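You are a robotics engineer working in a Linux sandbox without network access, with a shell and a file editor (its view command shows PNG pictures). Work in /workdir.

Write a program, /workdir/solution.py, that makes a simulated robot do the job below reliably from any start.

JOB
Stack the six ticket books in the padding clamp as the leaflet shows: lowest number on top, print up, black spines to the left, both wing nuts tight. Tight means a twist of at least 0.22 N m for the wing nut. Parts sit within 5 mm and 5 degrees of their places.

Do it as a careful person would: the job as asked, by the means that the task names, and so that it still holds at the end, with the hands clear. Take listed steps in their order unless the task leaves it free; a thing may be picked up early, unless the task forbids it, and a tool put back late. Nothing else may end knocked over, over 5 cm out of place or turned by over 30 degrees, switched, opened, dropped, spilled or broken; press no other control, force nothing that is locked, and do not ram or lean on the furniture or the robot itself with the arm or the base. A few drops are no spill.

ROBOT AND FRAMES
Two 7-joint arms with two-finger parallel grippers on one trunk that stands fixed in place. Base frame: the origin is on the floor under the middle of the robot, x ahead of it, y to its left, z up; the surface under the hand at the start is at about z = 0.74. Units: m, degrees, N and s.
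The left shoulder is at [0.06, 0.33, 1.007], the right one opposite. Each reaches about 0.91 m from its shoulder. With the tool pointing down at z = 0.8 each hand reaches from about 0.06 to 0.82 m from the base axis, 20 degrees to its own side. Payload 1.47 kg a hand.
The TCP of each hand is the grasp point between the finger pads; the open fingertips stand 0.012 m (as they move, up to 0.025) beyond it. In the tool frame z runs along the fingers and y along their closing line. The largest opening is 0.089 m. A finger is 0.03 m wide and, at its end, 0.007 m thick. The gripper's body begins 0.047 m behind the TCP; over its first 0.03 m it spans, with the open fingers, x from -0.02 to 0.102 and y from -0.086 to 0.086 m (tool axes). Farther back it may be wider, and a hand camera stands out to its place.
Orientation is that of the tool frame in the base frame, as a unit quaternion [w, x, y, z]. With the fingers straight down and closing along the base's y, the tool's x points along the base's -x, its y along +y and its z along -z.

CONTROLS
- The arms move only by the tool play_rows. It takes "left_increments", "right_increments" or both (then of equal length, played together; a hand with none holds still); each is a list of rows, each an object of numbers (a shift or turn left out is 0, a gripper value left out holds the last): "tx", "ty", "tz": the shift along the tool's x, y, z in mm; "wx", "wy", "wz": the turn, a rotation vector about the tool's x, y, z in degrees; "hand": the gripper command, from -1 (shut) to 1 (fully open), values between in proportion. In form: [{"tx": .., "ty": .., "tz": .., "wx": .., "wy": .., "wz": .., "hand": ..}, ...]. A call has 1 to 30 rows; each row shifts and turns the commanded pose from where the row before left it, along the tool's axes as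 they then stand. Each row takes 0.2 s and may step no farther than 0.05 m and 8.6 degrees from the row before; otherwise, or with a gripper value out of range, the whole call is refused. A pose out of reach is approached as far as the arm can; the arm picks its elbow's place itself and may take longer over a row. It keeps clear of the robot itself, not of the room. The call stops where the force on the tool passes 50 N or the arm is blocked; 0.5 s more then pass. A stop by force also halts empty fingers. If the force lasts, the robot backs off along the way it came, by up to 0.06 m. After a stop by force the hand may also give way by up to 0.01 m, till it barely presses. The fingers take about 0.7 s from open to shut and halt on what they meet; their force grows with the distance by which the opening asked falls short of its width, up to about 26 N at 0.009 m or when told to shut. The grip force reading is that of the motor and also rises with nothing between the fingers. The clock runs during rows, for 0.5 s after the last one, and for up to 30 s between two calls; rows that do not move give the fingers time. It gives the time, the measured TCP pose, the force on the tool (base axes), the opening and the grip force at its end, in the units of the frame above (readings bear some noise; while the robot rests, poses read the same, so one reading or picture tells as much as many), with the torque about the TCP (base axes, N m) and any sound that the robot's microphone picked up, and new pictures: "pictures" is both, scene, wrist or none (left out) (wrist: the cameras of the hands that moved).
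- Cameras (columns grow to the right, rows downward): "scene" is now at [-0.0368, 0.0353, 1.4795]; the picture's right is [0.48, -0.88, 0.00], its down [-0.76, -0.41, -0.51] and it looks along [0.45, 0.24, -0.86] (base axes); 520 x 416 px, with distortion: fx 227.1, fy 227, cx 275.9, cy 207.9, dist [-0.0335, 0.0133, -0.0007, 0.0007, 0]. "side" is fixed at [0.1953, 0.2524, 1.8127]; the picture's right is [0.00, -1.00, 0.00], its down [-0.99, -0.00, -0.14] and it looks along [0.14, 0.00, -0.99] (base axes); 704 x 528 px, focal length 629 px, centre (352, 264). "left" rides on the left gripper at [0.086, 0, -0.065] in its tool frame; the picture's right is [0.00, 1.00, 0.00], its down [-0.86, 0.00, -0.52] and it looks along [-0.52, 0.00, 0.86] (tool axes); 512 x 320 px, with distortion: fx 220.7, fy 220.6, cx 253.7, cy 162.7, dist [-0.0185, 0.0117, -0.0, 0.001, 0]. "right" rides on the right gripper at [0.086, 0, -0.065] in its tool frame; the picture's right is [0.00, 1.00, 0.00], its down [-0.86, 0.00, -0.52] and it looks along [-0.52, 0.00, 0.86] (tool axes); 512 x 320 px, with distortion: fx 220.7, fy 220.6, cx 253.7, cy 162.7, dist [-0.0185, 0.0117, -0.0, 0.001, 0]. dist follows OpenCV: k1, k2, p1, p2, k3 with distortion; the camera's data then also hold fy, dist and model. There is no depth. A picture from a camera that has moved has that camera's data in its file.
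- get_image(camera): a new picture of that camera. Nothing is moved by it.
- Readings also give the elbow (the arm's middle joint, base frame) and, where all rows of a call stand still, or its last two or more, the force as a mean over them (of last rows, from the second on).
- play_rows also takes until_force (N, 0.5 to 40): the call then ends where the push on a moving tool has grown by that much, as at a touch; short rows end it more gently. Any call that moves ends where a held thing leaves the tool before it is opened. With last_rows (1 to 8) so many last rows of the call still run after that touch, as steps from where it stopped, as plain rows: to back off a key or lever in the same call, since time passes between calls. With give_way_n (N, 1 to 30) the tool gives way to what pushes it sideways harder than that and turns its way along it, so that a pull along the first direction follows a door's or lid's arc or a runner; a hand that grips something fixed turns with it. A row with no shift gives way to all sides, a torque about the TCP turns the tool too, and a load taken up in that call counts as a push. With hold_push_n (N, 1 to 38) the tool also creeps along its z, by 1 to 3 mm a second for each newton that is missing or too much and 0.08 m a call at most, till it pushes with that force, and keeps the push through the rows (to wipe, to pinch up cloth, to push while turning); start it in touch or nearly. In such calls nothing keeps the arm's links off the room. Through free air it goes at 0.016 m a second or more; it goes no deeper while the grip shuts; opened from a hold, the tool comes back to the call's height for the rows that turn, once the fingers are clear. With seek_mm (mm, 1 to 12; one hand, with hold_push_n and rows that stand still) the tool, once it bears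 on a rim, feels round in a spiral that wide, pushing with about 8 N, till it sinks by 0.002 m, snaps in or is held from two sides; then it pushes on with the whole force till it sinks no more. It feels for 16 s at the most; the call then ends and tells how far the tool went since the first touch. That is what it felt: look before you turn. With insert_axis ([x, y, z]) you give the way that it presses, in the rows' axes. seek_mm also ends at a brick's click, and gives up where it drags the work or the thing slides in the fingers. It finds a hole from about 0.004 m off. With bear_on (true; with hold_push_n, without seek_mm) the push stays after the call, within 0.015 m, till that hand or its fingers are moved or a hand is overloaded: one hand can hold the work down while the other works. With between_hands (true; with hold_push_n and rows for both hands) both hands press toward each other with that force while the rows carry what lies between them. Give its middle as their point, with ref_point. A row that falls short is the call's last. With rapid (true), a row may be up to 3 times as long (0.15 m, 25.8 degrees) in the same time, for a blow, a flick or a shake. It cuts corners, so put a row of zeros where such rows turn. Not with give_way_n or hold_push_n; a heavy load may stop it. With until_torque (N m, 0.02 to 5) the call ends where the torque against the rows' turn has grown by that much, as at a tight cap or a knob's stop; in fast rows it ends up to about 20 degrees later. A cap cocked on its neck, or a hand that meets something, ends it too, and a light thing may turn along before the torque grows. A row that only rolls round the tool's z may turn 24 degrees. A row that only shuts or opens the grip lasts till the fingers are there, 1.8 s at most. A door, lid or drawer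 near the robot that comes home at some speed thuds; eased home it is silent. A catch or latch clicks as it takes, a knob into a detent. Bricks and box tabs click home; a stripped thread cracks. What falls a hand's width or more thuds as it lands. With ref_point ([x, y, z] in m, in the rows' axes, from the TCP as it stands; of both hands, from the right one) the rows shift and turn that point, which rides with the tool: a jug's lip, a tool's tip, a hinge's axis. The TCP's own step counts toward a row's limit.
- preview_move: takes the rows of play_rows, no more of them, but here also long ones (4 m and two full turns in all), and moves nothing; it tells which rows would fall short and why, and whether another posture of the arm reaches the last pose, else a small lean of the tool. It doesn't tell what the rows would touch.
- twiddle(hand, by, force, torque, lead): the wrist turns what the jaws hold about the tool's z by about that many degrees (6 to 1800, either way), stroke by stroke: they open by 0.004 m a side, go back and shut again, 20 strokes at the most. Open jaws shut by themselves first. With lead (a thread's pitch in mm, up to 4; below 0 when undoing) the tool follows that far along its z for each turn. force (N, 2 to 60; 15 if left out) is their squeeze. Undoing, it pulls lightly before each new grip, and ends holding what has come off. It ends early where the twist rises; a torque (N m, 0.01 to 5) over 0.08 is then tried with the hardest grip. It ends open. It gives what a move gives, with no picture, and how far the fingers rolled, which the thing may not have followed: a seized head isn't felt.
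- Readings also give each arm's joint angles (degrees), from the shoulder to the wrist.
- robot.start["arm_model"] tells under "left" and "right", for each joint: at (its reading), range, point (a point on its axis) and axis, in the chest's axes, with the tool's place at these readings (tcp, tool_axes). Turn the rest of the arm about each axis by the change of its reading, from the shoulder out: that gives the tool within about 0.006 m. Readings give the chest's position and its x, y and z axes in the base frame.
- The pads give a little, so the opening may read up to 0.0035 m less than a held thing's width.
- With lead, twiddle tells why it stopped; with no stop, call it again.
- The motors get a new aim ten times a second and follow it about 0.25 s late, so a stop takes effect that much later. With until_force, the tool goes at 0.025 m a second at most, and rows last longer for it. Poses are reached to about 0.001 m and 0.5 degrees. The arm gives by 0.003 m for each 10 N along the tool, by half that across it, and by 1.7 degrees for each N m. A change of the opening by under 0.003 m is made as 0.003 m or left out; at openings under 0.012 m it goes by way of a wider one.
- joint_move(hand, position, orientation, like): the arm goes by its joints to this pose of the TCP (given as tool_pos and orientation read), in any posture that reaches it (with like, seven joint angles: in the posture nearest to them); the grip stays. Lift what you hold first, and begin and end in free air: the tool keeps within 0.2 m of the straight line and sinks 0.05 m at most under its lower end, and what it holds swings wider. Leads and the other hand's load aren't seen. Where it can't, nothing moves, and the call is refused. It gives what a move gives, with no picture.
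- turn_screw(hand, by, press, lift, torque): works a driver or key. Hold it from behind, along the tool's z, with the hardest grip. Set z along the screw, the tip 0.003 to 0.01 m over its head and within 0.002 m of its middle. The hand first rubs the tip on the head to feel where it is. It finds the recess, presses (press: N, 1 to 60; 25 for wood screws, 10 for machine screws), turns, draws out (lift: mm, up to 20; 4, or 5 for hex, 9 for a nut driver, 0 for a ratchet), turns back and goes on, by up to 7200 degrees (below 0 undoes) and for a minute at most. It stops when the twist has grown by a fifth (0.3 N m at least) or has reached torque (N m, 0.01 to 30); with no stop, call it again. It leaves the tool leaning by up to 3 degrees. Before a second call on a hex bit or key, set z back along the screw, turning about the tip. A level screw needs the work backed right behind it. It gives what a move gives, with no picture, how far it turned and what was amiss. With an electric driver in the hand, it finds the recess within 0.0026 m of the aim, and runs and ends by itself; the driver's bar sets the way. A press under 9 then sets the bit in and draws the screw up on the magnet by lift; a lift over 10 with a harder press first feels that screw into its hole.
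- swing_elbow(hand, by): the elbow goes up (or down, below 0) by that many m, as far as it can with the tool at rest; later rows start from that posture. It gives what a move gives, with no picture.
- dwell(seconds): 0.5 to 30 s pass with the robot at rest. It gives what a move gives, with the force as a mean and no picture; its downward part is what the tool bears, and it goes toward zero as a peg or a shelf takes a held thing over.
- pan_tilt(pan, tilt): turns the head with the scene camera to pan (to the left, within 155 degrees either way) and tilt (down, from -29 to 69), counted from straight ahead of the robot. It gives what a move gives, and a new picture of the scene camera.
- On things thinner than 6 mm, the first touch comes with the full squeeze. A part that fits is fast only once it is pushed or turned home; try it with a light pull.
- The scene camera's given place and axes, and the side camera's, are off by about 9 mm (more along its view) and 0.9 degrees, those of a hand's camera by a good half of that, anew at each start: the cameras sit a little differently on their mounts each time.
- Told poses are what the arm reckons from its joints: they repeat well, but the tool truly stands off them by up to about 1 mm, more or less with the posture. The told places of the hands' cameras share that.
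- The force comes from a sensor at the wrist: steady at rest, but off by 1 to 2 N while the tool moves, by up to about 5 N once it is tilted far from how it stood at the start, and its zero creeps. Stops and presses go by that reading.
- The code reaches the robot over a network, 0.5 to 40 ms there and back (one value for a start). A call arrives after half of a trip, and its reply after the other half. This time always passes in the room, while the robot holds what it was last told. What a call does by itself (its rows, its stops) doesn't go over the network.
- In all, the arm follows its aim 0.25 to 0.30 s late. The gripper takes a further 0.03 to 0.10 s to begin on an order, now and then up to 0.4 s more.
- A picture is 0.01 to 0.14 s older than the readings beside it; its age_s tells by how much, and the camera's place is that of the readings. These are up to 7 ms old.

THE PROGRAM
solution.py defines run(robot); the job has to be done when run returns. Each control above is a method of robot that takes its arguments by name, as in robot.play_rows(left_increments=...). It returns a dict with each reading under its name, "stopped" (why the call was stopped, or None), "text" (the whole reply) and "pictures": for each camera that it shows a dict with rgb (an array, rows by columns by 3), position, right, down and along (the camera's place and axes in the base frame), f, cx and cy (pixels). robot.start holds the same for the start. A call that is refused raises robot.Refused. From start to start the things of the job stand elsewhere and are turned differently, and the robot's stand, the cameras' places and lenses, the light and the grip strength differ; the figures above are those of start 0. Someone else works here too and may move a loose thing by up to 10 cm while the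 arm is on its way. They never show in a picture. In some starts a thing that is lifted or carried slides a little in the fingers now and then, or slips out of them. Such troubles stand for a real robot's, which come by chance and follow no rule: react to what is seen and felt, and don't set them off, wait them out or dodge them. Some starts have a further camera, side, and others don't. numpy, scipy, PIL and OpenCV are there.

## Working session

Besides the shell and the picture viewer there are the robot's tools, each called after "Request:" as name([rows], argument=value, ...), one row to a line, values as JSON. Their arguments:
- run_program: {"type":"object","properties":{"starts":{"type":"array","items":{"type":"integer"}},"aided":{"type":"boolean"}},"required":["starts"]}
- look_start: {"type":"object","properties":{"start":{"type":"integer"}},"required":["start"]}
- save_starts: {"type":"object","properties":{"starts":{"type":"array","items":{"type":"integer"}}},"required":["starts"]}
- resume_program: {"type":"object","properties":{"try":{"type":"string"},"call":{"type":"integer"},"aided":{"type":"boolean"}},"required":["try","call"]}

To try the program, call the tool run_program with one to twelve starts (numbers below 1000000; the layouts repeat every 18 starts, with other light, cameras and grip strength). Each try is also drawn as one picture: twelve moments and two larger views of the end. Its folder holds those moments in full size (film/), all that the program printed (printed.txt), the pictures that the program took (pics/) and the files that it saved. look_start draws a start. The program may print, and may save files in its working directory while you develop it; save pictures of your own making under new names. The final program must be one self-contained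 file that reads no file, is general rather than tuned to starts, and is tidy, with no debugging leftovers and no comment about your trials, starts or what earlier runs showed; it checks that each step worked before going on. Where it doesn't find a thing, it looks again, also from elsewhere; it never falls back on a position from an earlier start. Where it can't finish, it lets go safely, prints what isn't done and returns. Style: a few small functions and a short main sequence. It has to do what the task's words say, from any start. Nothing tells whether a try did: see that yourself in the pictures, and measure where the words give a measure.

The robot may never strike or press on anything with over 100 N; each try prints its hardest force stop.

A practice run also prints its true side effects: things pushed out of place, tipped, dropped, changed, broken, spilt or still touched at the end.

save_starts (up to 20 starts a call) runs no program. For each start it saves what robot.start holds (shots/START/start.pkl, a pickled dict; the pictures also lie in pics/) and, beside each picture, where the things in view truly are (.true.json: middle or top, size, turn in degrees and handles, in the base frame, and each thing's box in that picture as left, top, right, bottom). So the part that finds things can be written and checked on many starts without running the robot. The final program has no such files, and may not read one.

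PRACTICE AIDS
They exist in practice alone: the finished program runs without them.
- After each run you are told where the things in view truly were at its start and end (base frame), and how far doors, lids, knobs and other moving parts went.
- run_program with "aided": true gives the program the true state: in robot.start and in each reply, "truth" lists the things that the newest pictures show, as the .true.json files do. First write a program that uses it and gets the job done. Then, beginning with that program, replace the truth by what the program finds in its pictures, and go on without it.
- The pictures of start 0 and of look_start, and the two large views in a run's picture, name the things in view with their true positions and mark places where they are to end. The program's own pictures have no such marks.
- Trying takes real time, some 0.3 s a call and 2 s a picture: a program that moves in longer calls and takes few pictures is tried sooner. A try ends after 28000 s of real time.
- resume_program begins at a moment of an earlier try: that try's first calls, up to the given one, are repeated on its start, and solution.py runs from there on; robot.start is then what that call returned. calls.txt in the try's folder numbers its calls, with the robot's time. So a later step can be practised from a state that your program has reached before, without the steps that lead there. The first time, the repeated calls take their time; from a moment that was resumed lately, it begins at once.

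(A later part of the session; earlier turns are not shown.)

Request:
run_program(starts=[4,5,6,10,17,7,12,13,14,15,16,21])

```text
start 4: the program ran to its end; ended at 1363 s after 697 calls; force stops 0; side effects: none; picture: runs/025_start4/film.png
truly, at the start (base frame, m): corner guide middle [0.623, -0.102, 0.819], turned -90.0 degrees; corner guide middle [0.623, -0.172, 0.819], turned -90.0 degrees; orange ticket book middle [0.394, 0.33, 0.76], turned -90.0 degrees; blue ticket book middle [0.472, -0.15, 0.76], turned -90.0 degrees; green ticket book middle [0.551, 0.33, 0.76], turned -90.0 degrees; pink ticket book middle [0.472, 0.33, 0.76], turned -90.0 degrees; yellow ticket book middle [0.394, -0.15, 0.76], turned -90.0 degrees; white ticket book middle [0.671, 0.419, 0.759], turned 2.0 degrees; pressing board middle [0.551, -0.15, 0.758], turned -90.0 degrees; pressing board middle [0.57, 0.09, 0.758], turned -90.0 degrees; top bar middle [0.631, 0.09, 0.758], turned -90.0 degrees; steel collar middle [0.536, 0.486, 0.751], turned 69.0 degrees; steel collar middle [0.588, -0.306, 0.751], turned -107.0 degrees; wing nut middle [0.466, 0.498, 0.749], turned 160.0 degrees; wing nut middle [0.452, -0.268, 0.763], turned 0.0 degrees; padding clamp base middle [0.467, 0.09, 0.839], turned -90.0 degrees
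truly, at the end (base frame, m): corner guide middle [0.487, 0.155, 0.823], turned -1.0 degrees; corner guide middle [0.486, 0.025, 0.823], turned -90.0 degrees; orange ticket book middle [0.465, 0.09, 0.793], turned -91.0 degrees; blue ticket book middle [0.465, 0.091, 0.809], turned -91.0 degrees; green ticket book middle [0.465, 0.091, 0.824], turned -91.0 degrees; pink ticket book middle [0.466, 0.091, 0.84], turned -90.0 degrees; yellow ticket book middle [0.465, 0.09, 0.856], turned -90.0 degrees; white ticket book middle [0.466, 0.09, 0.872], turned -90.0 degrees; pressing board middle [0.465, 0.09, 0.78], turned -89.0 degrees; pressing board middle [0.466, 0.091, 0.886], turned -90.0 degrees; top bar middle [0.467, 0.091, 0.898], turned 89.0 degrees; steel collar middle [0.468, 0.198, 0.908], turned -96.0 degrees; steel collar middle [0.465, -0.018, 0.907], turned 104.0 degrees; wing nut middle [0.467, 0.198, 0.923], turned -118.0 degrees; wing nut middle [0.465, -0.018, 0.922], turned -125.0 degrees; letter tray middle [0.08, 0.842, 0.892], turned 0.0 degrees
[156] Trouble with the ticket book: the left arm was stopped: stopped in row 6 (left hand): the held thing left the tool; the commanded pose is now the meas
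[378] Trouble with the wing nut: the fingers missed it.
[696] The books are stacked in the clamp and both wing nuts are tight.
sim 1363s calls 697 views 144 real 1282s cpu 85s

start 5: the program ran to its end; ended at 1134 s after 574 calls; force stops 0; side effects: none; picture: runs/025_start5/film.png
truly, at the start (base frame, m): corner guide middle [0.573, 0.047, 0.819], turned -90.0 degrees; corner guide middle [0.573, -0.023, 0.819], turned -90.0 degrees; orange ticket book middle [0.344, 0.48, 0.76], turned -90.0 degrees; blue ticket book middle [0.422, 0.0, 0.76], turned -90.0 degrees; green ticket book middle [0.501, 0.48, 0.76], turned -90.0 degrees; pink ticket book middle [0.422, 0.48, 0.76], turned -90.0 degrees; yellow ticket book middle [0.344, 0.0, 0.76], turned -90.0 degrees; white ticket book middle [0.58, 0.48, 0.76], turned -90.0 degrees; pressing board middle [0.501, 0.0, 0.758], turned -90.0 degrees; pressing board middle [0.52, 0.24, 0.758], turned -90.0 degrees; top bar middle [0.581, 0.24, 0.758], turned -90.0 degrees; steel collar middle [0.457, 0.586, 0.756], turned -25.0 degrees; steel collar middle [0.562, -0.145, 0.756], turned 159.0 degrees; wing nut middle [0.402, 0.598, 0.763], turned 0.0 degrees; wing nut middle [0.419, -0.093, 0.763], turned -178.0 degrees; padding clamp base middle [0.417, 0.24, 0.839], turned -90.0 degrees
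truly, at the end (base frame, m): corner guide middle [0.437, 0.175, 0.823], turned -90.0 degrees; corner guide middle [0.437, 0.305, 0.823], turned 0.0 degrees; orange ticket book middle [0.414, 0.24, 0.793], turned -88.0 degrees; blue ticket book middle [0.415, 0.241, 0.809], turned -91.0 degrees; green ticket book middle [0.414, 0.239, 0.825], turned -90.0 degrees; pink ticket book middle [0.414, 0.239, 0.84], turned -90.0 degrees; yellow ticket book middle [0.414, 0.241, 0.856], turned -90.0 degrees; white ticket book middle [0.414, 0.239, 0.872], turned -90.0 degrees; pressing board middle [0.415, 0.24, 0.78], turned -91.0 degrees; pressing board middle [0.414, 0.241, 0.886], turned 90.0 degrees; top bar middle [0.416, 0.24, 0.898], turned 90.0 degrees; steel collar middle [0.416, 0.348, 0.908], turned -43.0 degrees; steel collar middle [0.416, 0.132, 0.908], turned 179.0 degrees; wing nut middle [0.417, 0.348, 0.923], turned 85.0 degrees; wing nut middle [0.417, 0.132, 0.923], turned -121.0 degrees; padding clamp base middle [0.417, 0.24, 0.839], turned -90.0 degrees
[573] The books are stacked in the clamp and both wing nuts are tight.
sim 1134s calls 574 views 125 real 1224s cpu 65s

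start 6: the program ran to its end; ended at 1076 s after 588 calls; force stops 0; side effects: none; picture: runs/025_start6/film.png
truly, at the start (base frame, m): corner guide middle [0.523, -0.002, 0.819], turned -90.0 degrees; corner guide middle [0.523, -0.072, 0.819], turned -90.0 degrees; orange ticket book middle [0.291, 0.406, 0.76], turned -94.0 degrees; blue ticket book middle [0.372, -0.05, 0.76], turned -90.0 degrees; green ticket book middle [0.451, 0.43, 0.76], turned -90.0 degrees; pink ticket book middle [0.372, 0.43, 0.76], turned -90.0 degrees; yellow ticket book middle [0.294, -0.05, 0.76], turned -90.0 degrees; white ticket book middle [0.571, 0.51, 0.759], turned 177.0 degrees; pressing board middle [0.451, -0.05, 0.758], turned -90.0 degrees; pressing board middle [0.47, 0.19, 0.758], turned -90.0 degrees; top bar middle [0.531, 0.19, 0.758], turned -90.0 degrees; steel collar middle [0.52, 0.387, 0.756], turned 120.0 degrees; steel collar middle [0.546, -0.142, 0.756], turned -18.0 degrees; wing nut middle [0.322, 0.568, 0.763], turned -34.0 degrees; wing nut middle [0.352, -0.168, 0.763], turned 0.0 degrees; padding leaflet middle [0.706, 0.171, 0.873], turned -85.0 degrees
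truly, at the end (base frame, m): corner guide middle [0.389, 0.124, 0.824], turned -89.0 degrees; corner guide middle [0.388, 0.255, 0.823], turned 0.0 degrees; orange ticket book middle [0.365, 0.189, 0.794], turned -91.0 degrees; blue ticket book middle [0.365, 0.189, 0.809], turned -92.0 degrees; green ticket book middle [0.366, 0.19, 0.825], turned -90.0 degrees; pink ticket book middle [0.365, 0.19, 0.841], turned -90.0 degrees; yellow ticket book middle [0.364, 0.19, 0.857], turned -90.0 degrees; white ticket book middle [0.365, 0.189, 0.873], turned -90.0 degrees; pressing board middle [0.366, 0.19, 0.78], turned -91.0 degrees; pressing board middle [0.364, 0.19, 0.887], turned 90.0 degrees; top bar middle [0.366, 0.191, 0.899], turned -90.0 degrees; steel collar middle [0.366, 0.083, 0.91], turned 25.0 degrees; steel collar middle [0.366, 0.298, 0.907], turned 151.0 degrees; wing nut middle [0.367, 0.082, 0.925], turned 170.0 degrees; wing nut middle [0.367, 0.298, 0.922], turned 72.0 degrees; padding clamp base middle [0.367, 0.19, 0.839], turned -90.0 degrees
[587] The books are stacked in the clamp and both wing nuts are tight.
sim 1076s calls 588 views 115 real 1092s cpu 60s

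start 10: the program ran to its end; ended at 565 s after 258 calls; force stops 0; side effects: none; picture: runs/025_start10/film.png
truly, at the start (base frame, m): corner guide middle [0.623, -0.002, 0.819], turned -90.0 degrees; corner guide middle [0.623, -0.072, 0.819], turned -90.0 degrees; orange ticket book middle [0.394, 0.43, 0.76], turned -90.0 degrees; blue ticket book middle [0.472, -0.05, 0.76], turned -90.0 degrees; green ticket book middle [0.551, 0.43, 0.76], turned -90.0 degrees; pink ticket book middle [0.472, 0.43, 0.76], turned -90.0 degrees; yellow ticket book middle [0.394, -0.05, 0.76], turned -90.0 degrees; white ticket book middle [0.63, 0.43, 0.76], turned -90.0 degrees; pressing board middle [0.585, -0.158, 0.758], turned 155.0 degrees; pressing board middle [0.57, 0.19, 0.758], turned -90.0 degrees; top bar middle [0.631, 0.19, 0.758], turned -90.0 degrees; steel collar middle [0.598, 0.588, 0.751], turned -115.0 degrees; steel collar middle [0.675, -0.068, 0.751], turned 21.0 degrees; wing nut middle [0.473, 0.597, 0.749], turned 163.0 degrees; wing nut middle [0.465, -0.213, 0.753], turned 119.0 degrees; padding clamp base middle [0.467, 0.19, 0.839], turned -90.0 degrees
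truly, at the end (base frame, m): corner guide middle [0.488, 0.126, 0.823], turned -90.0 degrees; corner guide middle [0.558, -0.011, 0.757], turned -144.0 degrees; orange ticket book middle [0.394, 0.43, 0.76], turned -90.0 degrees; blue ticket book middle [0.472, -0.05, 0.76], turned -90.0 degrees; green ticket book middle [0.551, 0.43, 0.76], turned -90.0 degrees; pink ticket book middle [0.472, 0.43, 0.76], turned -90.0 degrees; yellow ticket book middle [0.394, -0.05, 0.76], turned -90.0 degrees; white ticket book middle [0.63, 0.43, 0.76], turned -90.0 degrees; pressing board middle [0.585, -0.158, 0.758], turned 155.0 degrees; pressing board middle [0.57, 0.19, 0.758], turned -90.0 degrees; top bar middle [0.631, 0.19, 0.758], turned -90.0 degrees; steel collar middle [0.598, 0.588, 0.751], turned -115.0 degrees; steel collar middle [0.675, -0.068, 0.751], turned 21.0 degrees; wing nut middle [0.473, 0.597, 0.749], turned 163.0 degrees; wing nut middle [0.465, -0.213, 0.753], turned 119.0 degrees
[60] Trouble with the corner guide: the left arm was stopped: stopped in row 5 (left hand): the held thing left the tool; the commanded pose is now the mea
[88] Trouble with the corner guide: it is not to be seen.
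[114] Trouble with the corner guide: it is not to be seen.
[142] Trouble with the corner guide: it is not to be seen.
[170] Trouble with the corner guide: it is not to be seen.
[198] Trouble with the corner guide: it is not to be seen.
[225] Trouble with the corner guide: it is not to be seen.
[253] Trouble with the corner guide: it is not to be seen.
[255] Stopped: the corner guide could not be put in its place. Not done: corner guide, pressing board, ticket book, ticket book, ticket book, ticket book, t
sim 565s calls 258 views 102 real 473s cpu 110s

start 17: the program ran to its end; ended at 1915 s after 923 calls; force stops 0; side effects: none; picture: runs/025_start17/film.png
truly, at the start (base frame, m): corner guide middle [0.573, -0.103, 0.819], turned -90.0 degrees; corner guide middle [0.573, -0.173, 0.819], turned -90.0 degrees; orange ticket book middle [0.303, 0.262, 0.759], turned -95.0 degrees; blue ticket book middle [0.423, -0.132, 0.76], turned 82.0 degrees; green ticket book middle [0.501, 0.33, 0.76], turned -90.0 degrees; pink ticket book middle [0.393, 0.312, 0.76], turned -101.0 degrees; yellow ticket book middle [0.344, -0.15, 0.76], turned -90.0 degrees; white ticket book middle [0.58, 0.33, 0.76], turned -90.0 degrees; pressing board middle [0.501, -0.15, 0.758], turned -90.0 degrees; pressing board middle [0.52, 0.09, 0.758], turned -90.0 degrees; top bar middle [0.581, 0.09, 0.758], turned -90.0 degrees; steel collar middle [0.497, 0.475, 0.756], turned -173.0 degrees; steel collar middle [0.451, -0.294, 0.756], turned -87.0 degrees; wing nut middle [0.368, 0.502, 0.749], turned -11.0 degrees; wing nut middle [0.385, -0.321, 0.748], turned 6.0 degrees; padding clamp base middle [0.417, 0.09, 0.839], turned -90.0 degrees
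truly, at the end (base frame, m): corner guide middle [0.437, 0.155, 0.824], turned -2.0 degrees; corner guide middle [0.436, 0.024, 0.823], turned -90.0 degrees; orange ticket book middle [0.413, 0.089, 0.793], turned -89.0 degrees; blue ticket book middle [0.413, 0.09, 0.809], turned -90.0 degrees; green ticket book middle [0.413, 0.09, 0.824], turned -91.0 degrees; pink ticket book middle [0.412, 0.09, 0.84], turned -91.0 degrees; yellow ticket book middle [0.412, 0.091, 0.856], turned -91.0 degrees; white ticket book middle [0.411, 0.091, 0.872], turned -92.0 degrees; pressing board middle [0.412, 0.09, 0.886], turned -92.0 degrees; pressing board middle [0.413, 0.09, 0.78], turned 90.0 degrees; top bar middle [0.417, 0.089, 0.898], turned 90.0 degrees; steel collar middle [0.417, 0.197, 0.908], turned 142.0 degrees; steel collar middle [0.416, -0.019, 0.907], turned -127.0 degrees; wing nut middle [0.417, 0.197, 0.923], turned 59.0 degrees; wing nut middle [0.416, -0.019, 0.922], turned 39.0 degrees
[81] Trouble with the pressing board: something is in the fingers' way.
[142] Trouble with the ticket book: something is in the fingers' way.
[156] Trouble with the ticket book: something is in the fingers' way.
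[233] Trouble with the ticket book: it has slid in the fingers.
[424] Trouble with the wing nut: the fingers missed it.
[482] Trouble with the wing nut: the left arm was stopped: stopped in row 25 (left hand): the arm was blocked (forearm on something outside); the commanded 
[501] Trouble with the wing nut: the left arm was stopped: stopped in row 25 (left hand): the arm was blocked (forearm on something outside); the commanded 
[520] Trouble with the wing nut: the left arm was stopped: stopped in row 30 (left hand): the arm was blocked (forearm on something outside); the commanded 
[922] The books are stacked in the clamp and both wing nuts are tight.
sim 1915s calls 923 views 195 real 1904s cpu 130s

start 7: the program ran to its end; ended at 1191 s after 603 calls; force stops 0; side effects: none; picture: runs/025_start7/film.png
truly, at the start (base frame, m): corner guide middle [0.523, 0.047, 0.819], turned -90.0 degrees; corner guide middle [0.523, -0.023, 0.819], turned -90.0 degrees; orange ticket book middle [0.282, 0.541, 0.76], turned -83.0 degrees; blue ticket book middle [0.372, 0.0, 0.76], turned -90.0 degrees; green ticket book middle [0.451, 0.48, 0.76], turned -90.0 degrees; pink ticket book middle [0.372, 0.48, 0.76], turned -90.0 degrees; yellow ticket book middle [0.294, 0.0, 0.76], turned -90.0 degrees; white ticket book middle [0.53, 0.48, 0.76], turned -90.0 degrees; pressing board middle [0.451, 0.0, 0.758], turned -90.0 degrees; pressing board middle [0.47, 0.24, 0.758], turned -90.0 degrees; top bar middle [0.531, 0.24, 0.758], turned -90.0 degrees; steel collar middle [0.472, 0.617, 0.756], turned 22.0 degrees; steel collar middle [0.258, 0.114, 0.756], turned -13.0 degrees; wing nut middle [0.364, 0.64, 0.756], turned 116.0 degrees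; wing nut middle [0.352, -0.118, 0.763], turned 0.0 degrees; padding leaflet middle [0.719, 0.211, 0.873], turned -82.0 degrees
truly, at the end (base frame, m): corner guide middle [0.388, 0.175, 0.823], turned -90.0 degrees; corner guide middle [0.388, 0.305, 0.823], turned 1.0 degrees; orange ticket book middle [0.366, 0.24, 0.793], turned -89.0 degrees; blue ticket book middle [0.365, 0.24, 0.809], turned -92.0 degrees; green ticket book middle [0.365, 0.239, 0.825], turned -90.0 degrees; pink ticket book middle [0.366, 0.24, 0.84], turned -89.0 degrees; yellow ticket book middle [0.365, 0.24, 0.856], turned -89.0 degrees; white ticket book middle [0.366, 0.24, 0.872], turned -90.0 degrees; pressing board middle [0.366, 0.24, 0.78], turned 91.0 degrees; pressing board middle [0.365, 0.24, 0.886], turned 90.0 degrees; top bar middle [0.366, 0.239, 0.898], turned -90.0 degrees; steel collar middle [0.366, 0.348, 0.908], turned -98.0 degrees; steel collar middle [0.367, 0.132, 0.908], turned 16.0 degrees; wing nut middle [0.367, 0.132, 0.923], turned 103.0 degrees; wing nut middle [0.367, 0.348, 0.922], turned -171.0 degrees; padding clamp base middle [0.367, 0.24, 0.839], turned -90.0 degrees
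[184] Trouble with the ticket book: it is not where it was.
[602] The books are stacked in the clamp and both wing nuts are tight.
sim 1191s calls 603 views 131 real 1193s cpu 74s

start 12: the program ran to its end; ended at 962 s after 483 calls; force stops 0; side effects: none; picture: runs/025_start12/film.png
truly, at the start (base frame, m): corner guide middle [0.523, 0.097, 0.819], turned -90.0 degrees; corner guide middle [0.523, 0.027, 0.819], turned -90.0 degrees; orange ticket book middle [0.294, 0.53, 0.76], turned -90.0 degrees; blue ticket book middle [0.372, 0.05, 0.76], turned -90.0 degrees; green ticket book middle [0.451, 0.53, 0.76], turned -90.0 degrees; pink ticket book middle [0.372, 0.53, 0.76], turned -90.0 degrees; yellow ticket book middle [0.294, 0.05, 0.76], turned -90.0 degrees; white ticket book middle [0.53, 0.53, 0.76], turned -90.0 degrees; pressing board middle [0.526, -0.062, 0.758], turned 153.0 degrees; pressing board middle [0.47, 0.29, 0.758], turned -90.0 degrees; top bar middle [0.531, 0.29, 0.758], turned -90.0 degrees; steel collar middle [0.554, 0.648, 0.756], turned 147.0 degrees; steel collar middle [0.27, 0.183, 0.756], turned -58.0 degrees; wing nut middle [0.352, 0.634, 0.763], turned 68.0 degrees; wing nut middle [0.315, -0.082, 0.763], turned -97.0 degrees; padding clamp base middle [0.367, 0.29, 0.839], turned -90.0 degrees
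truly, at the end (base frame, m): corner guide middle [0.386, 0.225, 0.824], turned -89.0 degrees; corner guide middle [0.385, 0.356, 0.823], turned 0.0 degrees; orange ticket book middle [0.363, 0.29, 0.794], turned -89.0 degrees; blue ticket book middle [0.363, 0.291, 0.81], turned -91.0 degrees; green ticket book middle [0.364, 0.29, 0.826], turned -89.0 degrees; pink ticket book middle [0.364, 0.289, 0.842], turned -89.0 degrees; yellow ticket book middle [0.363, 0.291, 0.858], turned -89.0 degrees; white ticket book middle [0.364, 0.289, 0.874], turned -90.0 degrees; pressing board middle [0.363, 0.289, 0.888], turned 91.0 degrees; pressing board middle [0.363, 0.29, 0.78], turned -89.0 degrees; top bar middle [0.365, 0.291, 0.9], turned -90.0 degrees; steel collar middle [0.365, 0.399, 0.91], turned -123.0 degrees; steel collar middle [0.366, 0.183, 0.909], turned -90.0 degrees; wing nut middle [0.365, 0.183, 0.93], turned 0.0 degrees; wing nut middle [0.364, 0.399, 0.93], turned -5.0 degrees; padding clamp base middle [0.365, 0.291, 0.839], turned -90.0 degrees
[184] Trouble with the ticket book: it is not where it was.
[373] Trouble with the wing nut: the left arm was stopped: stopped in row 3 (left hand): the held thing left the tool; the commanded pose is now the measure
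[388] Trouble with the wing nut: it is not to be seen.
[403] Trouble with the wing nut: it is not to be seen.
[418] Trouble with the wing nut: it is not to be seen.
[433] Trouble with the wing nut: it is not to be seen.
[448] Trouble with the wing nut: it is not to be seen.
[463] Trouble with the wing nut: it is not to be seen.
[478] Trouble with the wing nut: it is not to be seen.
[480] Stopped: the wing nut could not be put in its place. Not done: wing nut, tightening the nuts.
sim 962s calls 483 views 152 real 860s cpu 75s

start 13: the program ran to its end; ended at 1032 s after 523 calls; force stops 0; side effects: none; picture: runs/025_start13/film.png
truly, at the start (base frame, m): corner guide middle [0.572, 0.098, 0.819], turned -90.0 degrees; corner guide middle [0.572, 0.028, 0.819], turned -90.0 degrees; orange ticket book middle [0.344, 0.53, 0.76], turned -90.0 degrees; blue ticket book middle [0.474, 0.075, 0.76], turned -9.0 degrees; green ticket book middle [0.501, 0.53, 0.76], turned -90.0 degrees; pink ticket book middle [0.422, 0.53, 0.76], turned -90.0 degrees; yellow ticket book middle [0.344, 0.05, 0.76], turned -90.0 degrees; white ticket book middle [0.58, 0.53, 0.76], turned -90.0 degrees; pressing board middle [0.579, -0.088, 0.758], turned 165.0 degrees; pressing board middle [0.52, 0.29, 0.758], turned -90.0 degrees; top bar middle [0.581, 0.29, 0.758], turned -90.0 degrees; steel collar middle [0.615, 0.635, 0.756], turned -136.0 degrees; steel collar middle [0.329, -0.072, 0.756], turned 83.0 degrees; wing nut middle [0.414, 0.658, 0.763], turned -154.0 degrees; wing nut middle [0.423, -0.079, 0.763], turned 77.0 degrees; padding clamp base middle [0.417, 0.29, 0.839], turned -90.0 degrees
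truly, at the end (base frame, m): corner guide middle [0.438, 0.225, 0.824], turned -90.0 degrees; corner guide middle [0.438, 0.356, 0.824], turned 0.0 degrees; orange ticket book middle [0.414, 0.29, 0.794], turned -88.0 degrees; blue ticket book middle [0.415, 0.29, 0.81], turned -91.0 degrees; green ticket book middle [0.415, 0.291, 0.825], turned -91.0 degrees; pink ticket book middle [0.415, 0.29, 0.841], turned -91.0 degrees; yellow ticket book middle [0.416, 0.291, 0.857], turned -91.0 degrees; white ticket book middle [0.416, 0.291, 0.873], turned -91.0 degrees; pressing board middle [0.415, 0.29, 0.78], turned -89.0 degrees; pressing board middle [0.418, 0.289, 0.887], turned -90.0 degrees; top bar middle [0.416, 0.291, 0.899], turned 90.0 degrees; steel collar middle [0.416, 0.399, 0.908], turned -45.0 degrees; steel collar middle [0.416, 0.183, 0.91], turned 30.0 degrees; wing nut middle [0.417, 0.182, 0.925], turned 65.0 degrees; wing nut middle [0.417, 0.398, 0.922], turned -2.0 degrees; padding clamp base middle [0.417, 0.29, 0.839], turned -90.0 degrees
[189] Trouble with the ticket book: the fingers missed it.
[522] The books are stacked in the clamp and both wing nuts are tight.
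sim 1032s calls 523 views 119 real 1064s cpu 60s

start 14: the program ran to its end; ended at 1060 s after 572 calls; force stops 0; side effects: none; picture: runs/025_start14/film.png
truly, at the start (base frame, m): corner guide middle [0.623, -0.003, 0.819], turned -90.0 degrees; corner guide middle [0.623, -0.073, 0.819], turned -90.0 degrees; orange ticket book middle [0.359, 0.318, 0.76], turned -91.0 degrees; blue ticket book middle [0.472, -0.05, 0.76], turned -90.0 degrees; green ticket book middle [0.551, 0.43, 0.76], turned -90.0 degrees; pink ticket book middle [0.472, 0.43, 0.76], turned -90.0 degrees; yellow ticket book middle [0.394, -0.05, 0.76], turned -90.0 degrees; white ticket book middle [0.63, 0.43, 0.76], turned -90.0 degrees; pressing board middle [0.55, -0.039, 0.758], turned 95.0 degrees; pressing board middle [0.577, 0.234, 0.758], turned -91.0 degrees; top bar middle [0.631, 0.19, 0.758], turned -90.0 degrees; steel collar middle [0.611, 0.567, 0.756], turned 172.0 degrees; steel collar middle [0.362, 0.087, 0.756], turned -69.0 degrees; wing nut middle [0.398, 0.452, 0.763], turned 35.0 degrees; wing nut middle [0.551, -0.172, 0.763], turned -43.0 degrees; padding clamp base middle [0.467, 0.19, 0.839], turned -90.0 degrees
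truly, at the end (base frame, m): corner guide middle [0.488, 0.125, 0.824], turned -89.0 degrees; corner guide middle [0.487, 0.255, 0.824], turned 0.0 degrees; orange ticket book middle [0.465, 0.19, 0.794], turned -91.0 degrees; blue ticket book middle [0.465, 0.191, 0.81], turned -91.0 degrees; green ticket book middle [0.465, 0.191, 0.825], turned -90.0 degrees; pink ticket book middle [0.465, 0.19, 0.841], turned -89.0 degrees; yellow ticket book middle [0.465, 0.19, 0.857], turned -89.0 degrees; white ticket book middle [0.466, 0.189, 0.873], turned -89.0 degrees; pressing board middle [0.465, 0.191, 0.78], turned 89.0 degrees; pressing board middle [0.466, 0.188, 0.887], turned -89.0 degrees; top bar middle [0.468, 0.19, 0.899], turned 90.0 degrees; steel collar middle [0.467, 0.297, 0.91], turned 57.0 degrees; steel collar middle [0.468, 0.082, 0.907], turned 10.0 degrees; wing nut middle [0.467, 0.082, 0.922], turned 97.0 degrees; wing nut middle [0.466, 0.298, 0.925], turned -105.0 degrees
[571] The books are stacked in the clamp and both wing nuts are tight.
sim 1060s calls 572 views 115 real 1128s cpu 59s

start 15: the program ran to its end; ended at 1138 s after 555 calls; force stops 0; side effects: none; picture: runs/025_start15/film.png
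truly, at the start (base frame, m): corner guide middle [0.573, -0.002, 0.819], turned -90.0 degrees; corner guide middle [0.573, -0.072, 0.819], turned -90.0 degrees; orange ticket book middle [0.344, 0.43, 0.76], turned -90.0 degrees; blue ticket book middle [0.422, -0.05, 0.76], turned -90.0 degrees; green ticket book middle [0.501, 0.43, 0.76], turned -90.0 degrees; pink ticket book middle [0.422, 0.43, 0.76], turned -90.0 degrees; yellow ticket book middle [0.344, -0.05, 0.76], turned -90.0 degrees; white ticket book middle [0.58, 0.43, 0.76], turned -90.0 degrees; pressing board middle [0.501, -0.05, 0.758], turned -90.0 degrees; pressing board middle [0.52, 0.19, 0.758], turned -90.0 degrees; top bar middle [0.581, 0.19, 0.758], turned -90.0 degrees; steel collar middle [0.578, 0.545, 0.756], turned 100.0 degrees; steel collar middle [0.496, -0.191, 0.756], turned 44.0 degrees; wing nut middle [0.471, 0.589, 0.751], turned -10.0 degrees; wing nut middle [0.362, -0.156, 0.763], turned -153.0 degrees; padding clamp base middle [0.417, 0.19, 0.839], turned -90.0 degrees
truly, at the end (base frame, m): corner guide middle [0.436, 0.125, 0.823], turned -90.0 degrees; corner guide middle [0.437, 0.255, 0.823], turned 0.0 degrees; orange ticket book middle [0.414, 0.191, 0.793], turned -92.0 degrees; blue ticket book middle [0.413, 0.19, 0.809], turned -92.0 degrees; green ticket book middle [0.414, 0.19, 0.825], turned -90.0 degrees; pink ticket book middle [0.414, 0.19, 0.84], turned -90.0 degrees; yellow ticket book middle [0.414, 0.19, 0.856], turned -90.0 degrees; white ticket book middle [0.413, 0.19, 0.872], turned -90.0 degrees; pressing board middle [0.414, 0.19, 0.78], turned -91.0 degrees; pressing board middle [0.413, 0.189, 0.886], turned 90.0 degrees; top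 bar middle [0.415, 0.191, 0.898], turned 90.0 degrees; steel collar middle [0.416, 0.297, 0.908], turned -43.0 degrees; steel collar middle [0.415, 0.081, 0.908], turned 143.0 degrees; wing nut middle [0.417, 0.298, 0.923], turned 145.0 degrees; wing nut middle [0.415, 0.082, 0.923], turned -77.0 degrees
[56] Trouble with the corner guide: it is not where it was.
[178] Trouble with the ticket book: it is not where it was.
[554] The books are stacked in the clamp and both wing nuts are tight.
sim 1138s calls 555 views 130 real 1184s cpu 70s

start 16: the program ran to its end; ended at 1064 s after 542 calls; force stops 0; side effects: none; picture: runs/025_start16/film.png
truly, at the start (base frame, m): corner guide middle [0.522, 0.048, 0.819], turned -90.0 degrees; corner guide middle [0.523, -0.022, 0.819], turned -90.0 degrees; orange ticket book middle [0.294, 0.48, 0.76], turned -90.0 degrees; blue ticket book middle [0.372, 0.0, 0.76], turned -90.0 degrees; green ticket book middle [0.451, 0.48, 0.76], turned -90.0 degrees; pink ticket book middle [0.372, 0.48, 0.76], turned -90.0 degrees; yellow ticket book middle [0.294, 0.0, 0.76], turned -90.0 degrees; white ticket book middle [0.537, 0.533, 0.76], turned -85.0 degrees; pressing board middle [0.451, 0.0, 0.758], turned -90.0 degrees; pressing board middle [0.47, 0.24, 0.758], turned -90.0 degrees; top bar middle [0.531, 0.24, 0.758], turned -90.0 degrees; steel collar middle [0.432, 0.598, 0.756], turned -90.0 degrees; steel collar middle [0.286, -0.121, 0.756], turned -23.0 degrees; wing nut middle [0.389, 0.588, 0.763], turned -62.0 degrees; wing nut middle [0.447, -0.104, 0.763], turned -41.0 degrees; padding clamp base middle [0.367, 0.24, 0.839], turned -90.0 degrees
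truly, at the end (base frame, m): corner guide middle [0.388, 0.175, 0.824], turned -90.0 degrees; corner guide middle [0.389, 0.306, 0.824], turned 0.0 degrees; orange ticket book middle [0.366, 0.24, 0.794], turned -89.0 degrees; blue ticket book middle [0.366, 0.24, 0.81], turned -91.0 degrees; green ticket book middle [0.365, 0.239, 0.825], turned -90.0 degrees; pink ticket book middle [0.365, 0.239, 0.841], turned -90.0 degrees; yellow ticket book middle [0.365, 0.239, 0.857], turned -91.0 degrees; white ticket book middle [0.369, 0.239, 0.873], turned -91.0 degrees; pressing board middle [0.364, 0.24, 0.78], turned 91.0 degrees; pressing board middle [0.364, 0.24, 0.887], turned -90.0 degrees; top bar middle [0.366, 0.24, 0.899], turned -90.0 degrees; steel collar middle [0.367, 0.348, 0.908], turned -117.0 degrees; steel collar middle [0.366, 0.133, 0.91], turned -56.0 degrees; wing nut middle [0.366, 0.132, 0.925], turned 12.0 degrees; wing nut middle [0.367, 0.348, 0.922], turned 172.0 degrees; padding clamp base middle [0.367, 0.24, 0.839], turned -90.0 degrees
[187] Trouble with the ticket book: the left arm was stopped: stopped in row 4 (left hand): the held thing left the tool; the commanded pose is now the meas
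[256] Trouble with the pressing board: it has slid in the fingers.
[541] The books are stacked in the clamp and both wing nuts are tight.
sim 1064s calls 542 views 122 real 1074s cpu 62s

start 21: the program ran to its end; ended at 1122 s after 546 calls; force stops 0; side effects: none; picture: runs/025_start21/film.png
truly, at the start (base frame, m): corner guide middle [0.573, -0.002, 0.819], turned -90.0 degrees; corner guide middle [0.573, -0.072, 0.819], turned -90.0 degrees; orange ticket book middle [0.344, 0.43, 0.76], turned -90.0 degrees; blue ticket book middle [0.422, -0.05, 0.76], turned -90.0 degrees; green ticket book middle [0.501, 0.43, 0.76], turned -90.0 degrees; pink ticket book middle [0.422, 0.43, 0.76], turned -90.0 degrees; yellow ticket book middle [0.344, -0.05, 0.76], turned -90.0 degrees; white ticket book middle [0.58, 0.43, 0.76], turned -90.0 degrees; pressing board middle [0.501, -0.05, 0.758], turned -90.0 degrees; pressing board middle [0.52, 0.19, 0.758], turned -90.0 degrees; top bar middle [0.581, 0.19, 0.758], turned -90.0 degrees; steel collar middle [0.306, 0.585, 0.752], turned -139.0 degrees; steel collar middle [0.507, -0.206, 0.751], turned 38.0 degrees; wing nut middle [0.462, 0.6, 0.749], turned 178.0 degrees; wing nut middle [0.464, -0.156, 0.763], turned -85.0 degrees; padding clamp base middle [0.417, 0.19, 0.839], turned -90.0 degrees
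truly, at the end (base frame, m): corner guide middle [0.437, 0.125, 0.823], turned -90.0 degrees; corner guide middle [0.438, 0.255, 0.823], turned -1.0 degrees; orange ticket book middle [0.415, 0.19, 0.794], turned -92.0 degrees; blue ticket book middle [0.414, 0.19, 0.81], turned -92.0 degrees; green ticket book middle [0.413, 0.19, 0.825], turned -91.0 degrees; pink ticket book middle [0.413, 0.191, 0.841], turned -90.0 degrees; yellow ticket book middle [0.413, 0.19, 0.857], turned -91.0 degrees; white ticket book middle [0.412, 0.191, 0.873], turned -91.0 degrees; pressing board middle [0.415, 0.19, 0.78], turned -91.0 degrees; pressing board middle [0.412, 0.191, 0.887], turned -91.0 degrees; top bar middle [0.416, 0.19, 0.899], turned 90.0 degrees; steel collar middle [0.416, 0.083, 0.91], turned -103.0 degrees; steel collar middle [0.416, 0.299, 0.907], turned 169.0 degrees; wing nut middle [0.416, 0.082, 0.925], turned 19.0 degrees; wing nut middle [0.417, 0.298, 0.922], turned -106.0 degrees
[545] The books are stacked in the clamp and both wing nuts are tight.
sim 1122s calls 546 views 126 real 1165s cpu 77s
```

```bash
cd /workdir && ls && wc -l src/*.py && cat src/a_core.py
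```

```text
body.py
build.py
exp_lib.py
lib0.py
pics
runs
shots
solution.py
src
start0
tmp
  258 src/a_core.py
  199 src/b_vision.py
   52 src/c_parts.py
  139 src/d_find.py
   50 src/e_plan.py
  350 src/f_bench.py
   87 src/zz_hooks.py
 1135 total
"""Stacks six ticket books in the padding clamp and tightens its wing nuts.

Poses are 4 x 4 matrices in the robot's base frame, in m. A part's own frame has its origin in the middle
of its underside, x across it and y along it (a book's spine is at +y).
"""
import copy
from collections import namedtuple

import cv2
import numpy as np
from numpy.linalg import inv, norm
from PIL import Image, ImageDraw, ImageFont
from scipy.spatial.transform import Rotation


class Trouble(Exception):
    """A step didn't work."""


# ---------------------------------------------------------------- geometry

X, Y, UP = np.eye(3)


def turn(axis, degrees):
    return Rotation.from_rotvec(np.multiply(axis, degrees), degrees=True).as_matrix()


def rotvec(R):
    return Rotation.from_matrix(R).as_rotvec(degrees=True)


def wrap(degrees, period=360):
    return (degrees + period / 2) % period - period / 2


def heading(v):
    return np.degrees(np.arctan2(v[1], v[0]))


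def unit(v):
    return v / (norm(v, axis=-1, keepdims=True) + 1e-12)


def angle(a, b):
    return np.degrees(np.arccos(np.clip(a @ b, -1, 1)))


def swing(a, b, share=1.0):
    """That share of the shortest rotation that takes the unit vector a to b."""
    return turn(unit(np.cross(a, b)), share * angle(a, b))


def pose(p=(0, 0, 0), R=np.eye(3)):
    T = np.eye(4)
    T[:3, :3], T[:3, 3] = R, p
    return T


def shifted(T, v):
    return pose(T[:3, 3] + v, T[:3, :3])


def nudged(T, change):
    """T after a shift and a turn (in radians) along its own axes."""
    return T @ pose(change[:3], cv2.Rodrigues(change[3:])[0])


def apply(T, points):
    return np.asarray(points) @ T[:3, :3].T + T[:3, 3]


def distance(A, B):
    return norm(A[:3, 3] - B[:3, 3])


def down(yaw, lean=0):
    """Tool axes: fingers down, the camera's side towards yaw, the fingers leaning that way by lean."""
    return turn(UP, yaw) @ np.diag([1.0, -1.0, -1.0]) @ turn(Y, lean)


def yaw_and_lean(T):
    lean = swing(-UP, T[:3, 2])
    return heading(lean.T @ T[:3, 0]), rotvec(lean)


def box_points(low, high, gap):
    axes = [np.linspace(a, b, int((b - a) / gap) + 2) for a, b in zip(low, high)]
    return np.stack(np.meshgrid(*axes), -1).reshape(-1, 3)


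def block(T, size, margin=0.0, gap=1.0):
    """Points that fill a box standing on T."""
    return apply(T, box_points(np.multiply(size, [-0.5, -0.5, 0]) - margin, np.multiply(size, [0.5, 0.5, 1]) + margin, gap))


def outside(points, T, size):
    """How far each point is from a box standing on T; below zero inside it."""
    return (np.abs(apply(inv(T), points) - size[2] / 2 * UP) - np.divide(size, 2)).max(-1)


def clearance(points, boxes):
    return min(outside(points, T, size).min() for T, size in boxes)


# ---------------------------------------------------------------- the arms

OPEN, REACH, WRIST, TRAVEL_HEIGHT = 0.089, 0.7, 160, 0.985
CAMERA = pose([0.086, 0, -0.065], turn(UP, 90) @ turn(X, -31.15))


def fingertip(opening):
    """How far the fingertips stand beyond the TCP; the fingers swing on links."""
    return np.sqrt(0.055 ** 2 - (opening / 2 - 0.009) ** 2) - 0.0308


def finger(opening):
    """Points that fill the finger on the tool's +y side."""
    tip, face = fingertip(opening), opening / 2
    return np.r_[box_points([-0.015, face, tip - 0.006], [0.015, face + 0.008, tip], 0.008),
                 box_points([-0.015, face, tip - 0.04], [0.015, face + 0.015, tip - 0.007], 0.012)]


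def hand(opening):
    """Points that fill the fingers, their links, the gripper's body, the camera and the wrist."""
    side = np.r_[finger(opening), box_points([-0.015, 0, -0.09], [0.015, opening / 2 + 0.04, -0.035], 0.02)]
    return np.r_[side, side * [1, -1, 1], box_points([0.075, -0.013, -0.095], [0.11, 0.013, -0.058], 0.015),
                 box_points([-0.058, -0.045, -0.3], [0.045, 0.045, -0.078], 0.035)]


def vantage(target, yaw, lean, away):
    """The tool pose from which the camera sees target a little above the picture's middle."""
    camera = pose(R=down(yaw, lean)) @ CAMERA
    return pose(target - apply(camera, [0, -0.1 * away, away]), down(yaw, lean))


class Arm:
    """One arm. It keeps track of the commanded pose, since rows count from there."""

    def __init__(self, robot, side):
        self.robot, self.side, self.reading = robot, side, robot.start
        self.shoulder = np.add(robot.start["chest position"], robot.start["arm_model"][side]["point"][0])
        self.outward = np.sign(self.shoulder[1])
        self.mount, self.aim = CAMERA, self.pose
        self.held, self.source = None, None  # a held part's pose in the tool's frame, and where it was taken from
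        about = self.bearing(self.aim) + self.outward * self.get("joint angles")[6]
        self.yaw = about + wrap(yaw_and_lean(self.aim)[0] - about)

    def get(self, name):
        return self.reading[f"{self.side}_{name}"]

    @property
    def pose(self):
        return pose(self.get("tool_pos"), Rotation.from_quat(self.get("orientation"), scalar_first=True).as_matrix())

    @property
    def opening(self):
        return self.get("width")

    def stretch(self, T):
        """The way from the shoulder to the wrist, with the tool at T."""
        return apply(T, -0.25 * UP) - self.shoulder

    def bearing(self, T):
        return heading(self.stretch(T))

    def twist(self, T):
        return wrap(yaw_and_lean(T)[0] - self.bearing(T))

    def effort(self, T):
        """Near zero for an easy pose; it grows steeply towards the limits of the reach and of the wrist."""
        way = self.stretch(T)
        far, near, twist = norm(way) / REACH, 0.18 / norm(way[:2]), self.twist(T) / WRIST
        return (far ** 16 + far ** 80) / 2 + near ** 6 + twist ** 16

    def aloft(self, T):
        """T raised till the hand and its load clear everything, and drawn in to where the arm reaches."""
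        hang = 0 if self.held is None else max(0, norm(self.held[:3, 3]) - 0.045)
        T = shifted(T, max(0, TRAVEL_HEIGHT + hang - T[2, 3]) * UP)
        way = self.stretch(T)
        excess = max(0, norm(way[:2]) - np.sqrt(max(REACH ** 2 - way[2] ** 2, 0.1)))
        return shifted(T, -excess * unit(way * [1, 1, 0]))

    def rows_to(self, T, step, pace=8.4):
        start, yaw0, lean0 = self.aim[:3, 3], self.yaw, yaw_and_lean(self.aim)[1]
        yaw, lean = self.bearing(T) + self.twist(T), yaw_and_lean(T)[1]
        count = int(max(distance(T, self.aim) / step, (abs(yaw - yaw0) + norm(lean - lean0)) / pace)) + 1
        rows = []
        for s in np.arange(1, count + 1) / count:
            self.yaw = yaw0 + s * (yaw - yaw0)
            after = pose(start + s * (T[:3, 3] - start), turn(lean0 + s * (lean - lean0), 1) @ down(self.yaw))
            change = inv(self.aim) @ after
            values = np.r_[change[:3, 3] * 1000, rotvec(change[:3, :3])]
            rows.append(dict(zip(("tx", "ty", "tz", "wx", "wy", "wz"), values.tolist())))
            self.aim = after
        return rows

    def can_reach(self, T):
        twin = copy.copy(self)
        rows = [row for via in (self.aloft(self.aim), self.aloft(T), T) for row in twin.rows_to(via, 0.2, 30)]
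        return not any("fall short" in key for key in self.robot.preview_move(**{f"{self.side}_increments": rows}))

    def play(self, rows, **options):
        """Plays the rows; False if they were stopped or the hand didn't get there."""
        for first in range(0, len(rows), 30):
            self.reading = self.robot.play_rows(**{f"{self.side}_increments": rows[first:first + 30]}, **options)
            if self.reading["stopped"]:
                break
        error = inv(self.aim) @ self.pose
        shift, twist = error[:3, 3], np.radians(rotvec(error[:3, :3]))
        arrived = not self.reading["stopped"] and norm(shift) < 0.004 and norm(twist) < 0.05
        self.aim = nudged(self.aim, 0.5 * np.r_[shift, twist]) if arrived else self.pose
        self.yaw += wrap(yaw_and_lean(self.aim)[0] - self.yaw)
        return arrived

    def move(self, *poses, step=0.045, opening=None, **options):
        """Goes through the poses; False if it didn't get to the last."""
        rows = [row for T in poses for row in self.rows_to(T, step)]
        if opening is not None:
            rows[0]["hand"] = 2 * opening / OPEN - 1
        return self.play(rows + [{}], **options)

    def feel(self, T, force=3, step=0.002):
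        """Goes slowly to T or till the hand meets something. Gives the way that is left."""
        way = unit(T[:3, 3] - self.aim[:3, 3])
        self.move(T, step=max(step, distance(T, self.aim) / 28), until_force=force)
        return (T[:3, 3] - self.pose[:3, 3]) @ way

    def seek(self, reach):
        """Presses the held part down lightly and feels round till it sinks in."""
        self.play([{}] * 3, hold_push_n=4, seek_mm=reach, insert_axis=(-self.aim[2, :3]).tolist())

    def travel(self, T, opening=None):
        """Goes up, across and down to T."""
        self.move(self.aloft(self.aim), self.aloft(T), T, opening=opening)
        if self.reading["stopped"]:
            raise Trouble(f"the {self.side} arm was stopped: {self.reading['stopped']}")

    def park(self):
        self.move(self.aloft(self.aim), pose(self.shoulder + [0.22, 0.19 * self.outward, 0.04], down(0)))

    def roll(self, degrees, **options):
        """Turns the tool clockwise about its own axis; False if that was stopped."""
        count, halfway = int(abs(degrees) / 23) + 1, self.yaw - degrees / 2
        self.aim = self.aim @ pose(R=turn(UP, degrees))
        done = self.play([{"wz": degrees / count}] * count + [{}], **options)
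        self.yaw = halfway + wrap(self.yaw - halfway)
        return done

    def grip(self, opening):
        self.play([{"hand": 2 * opening / OPEN - 1}])

    def release(self, opening):
        self.grip(opening)
        self.held = None

    def look(self):
        return View(self.robot.get_image(camera=self.side)["pictures"][self.side], self)
```

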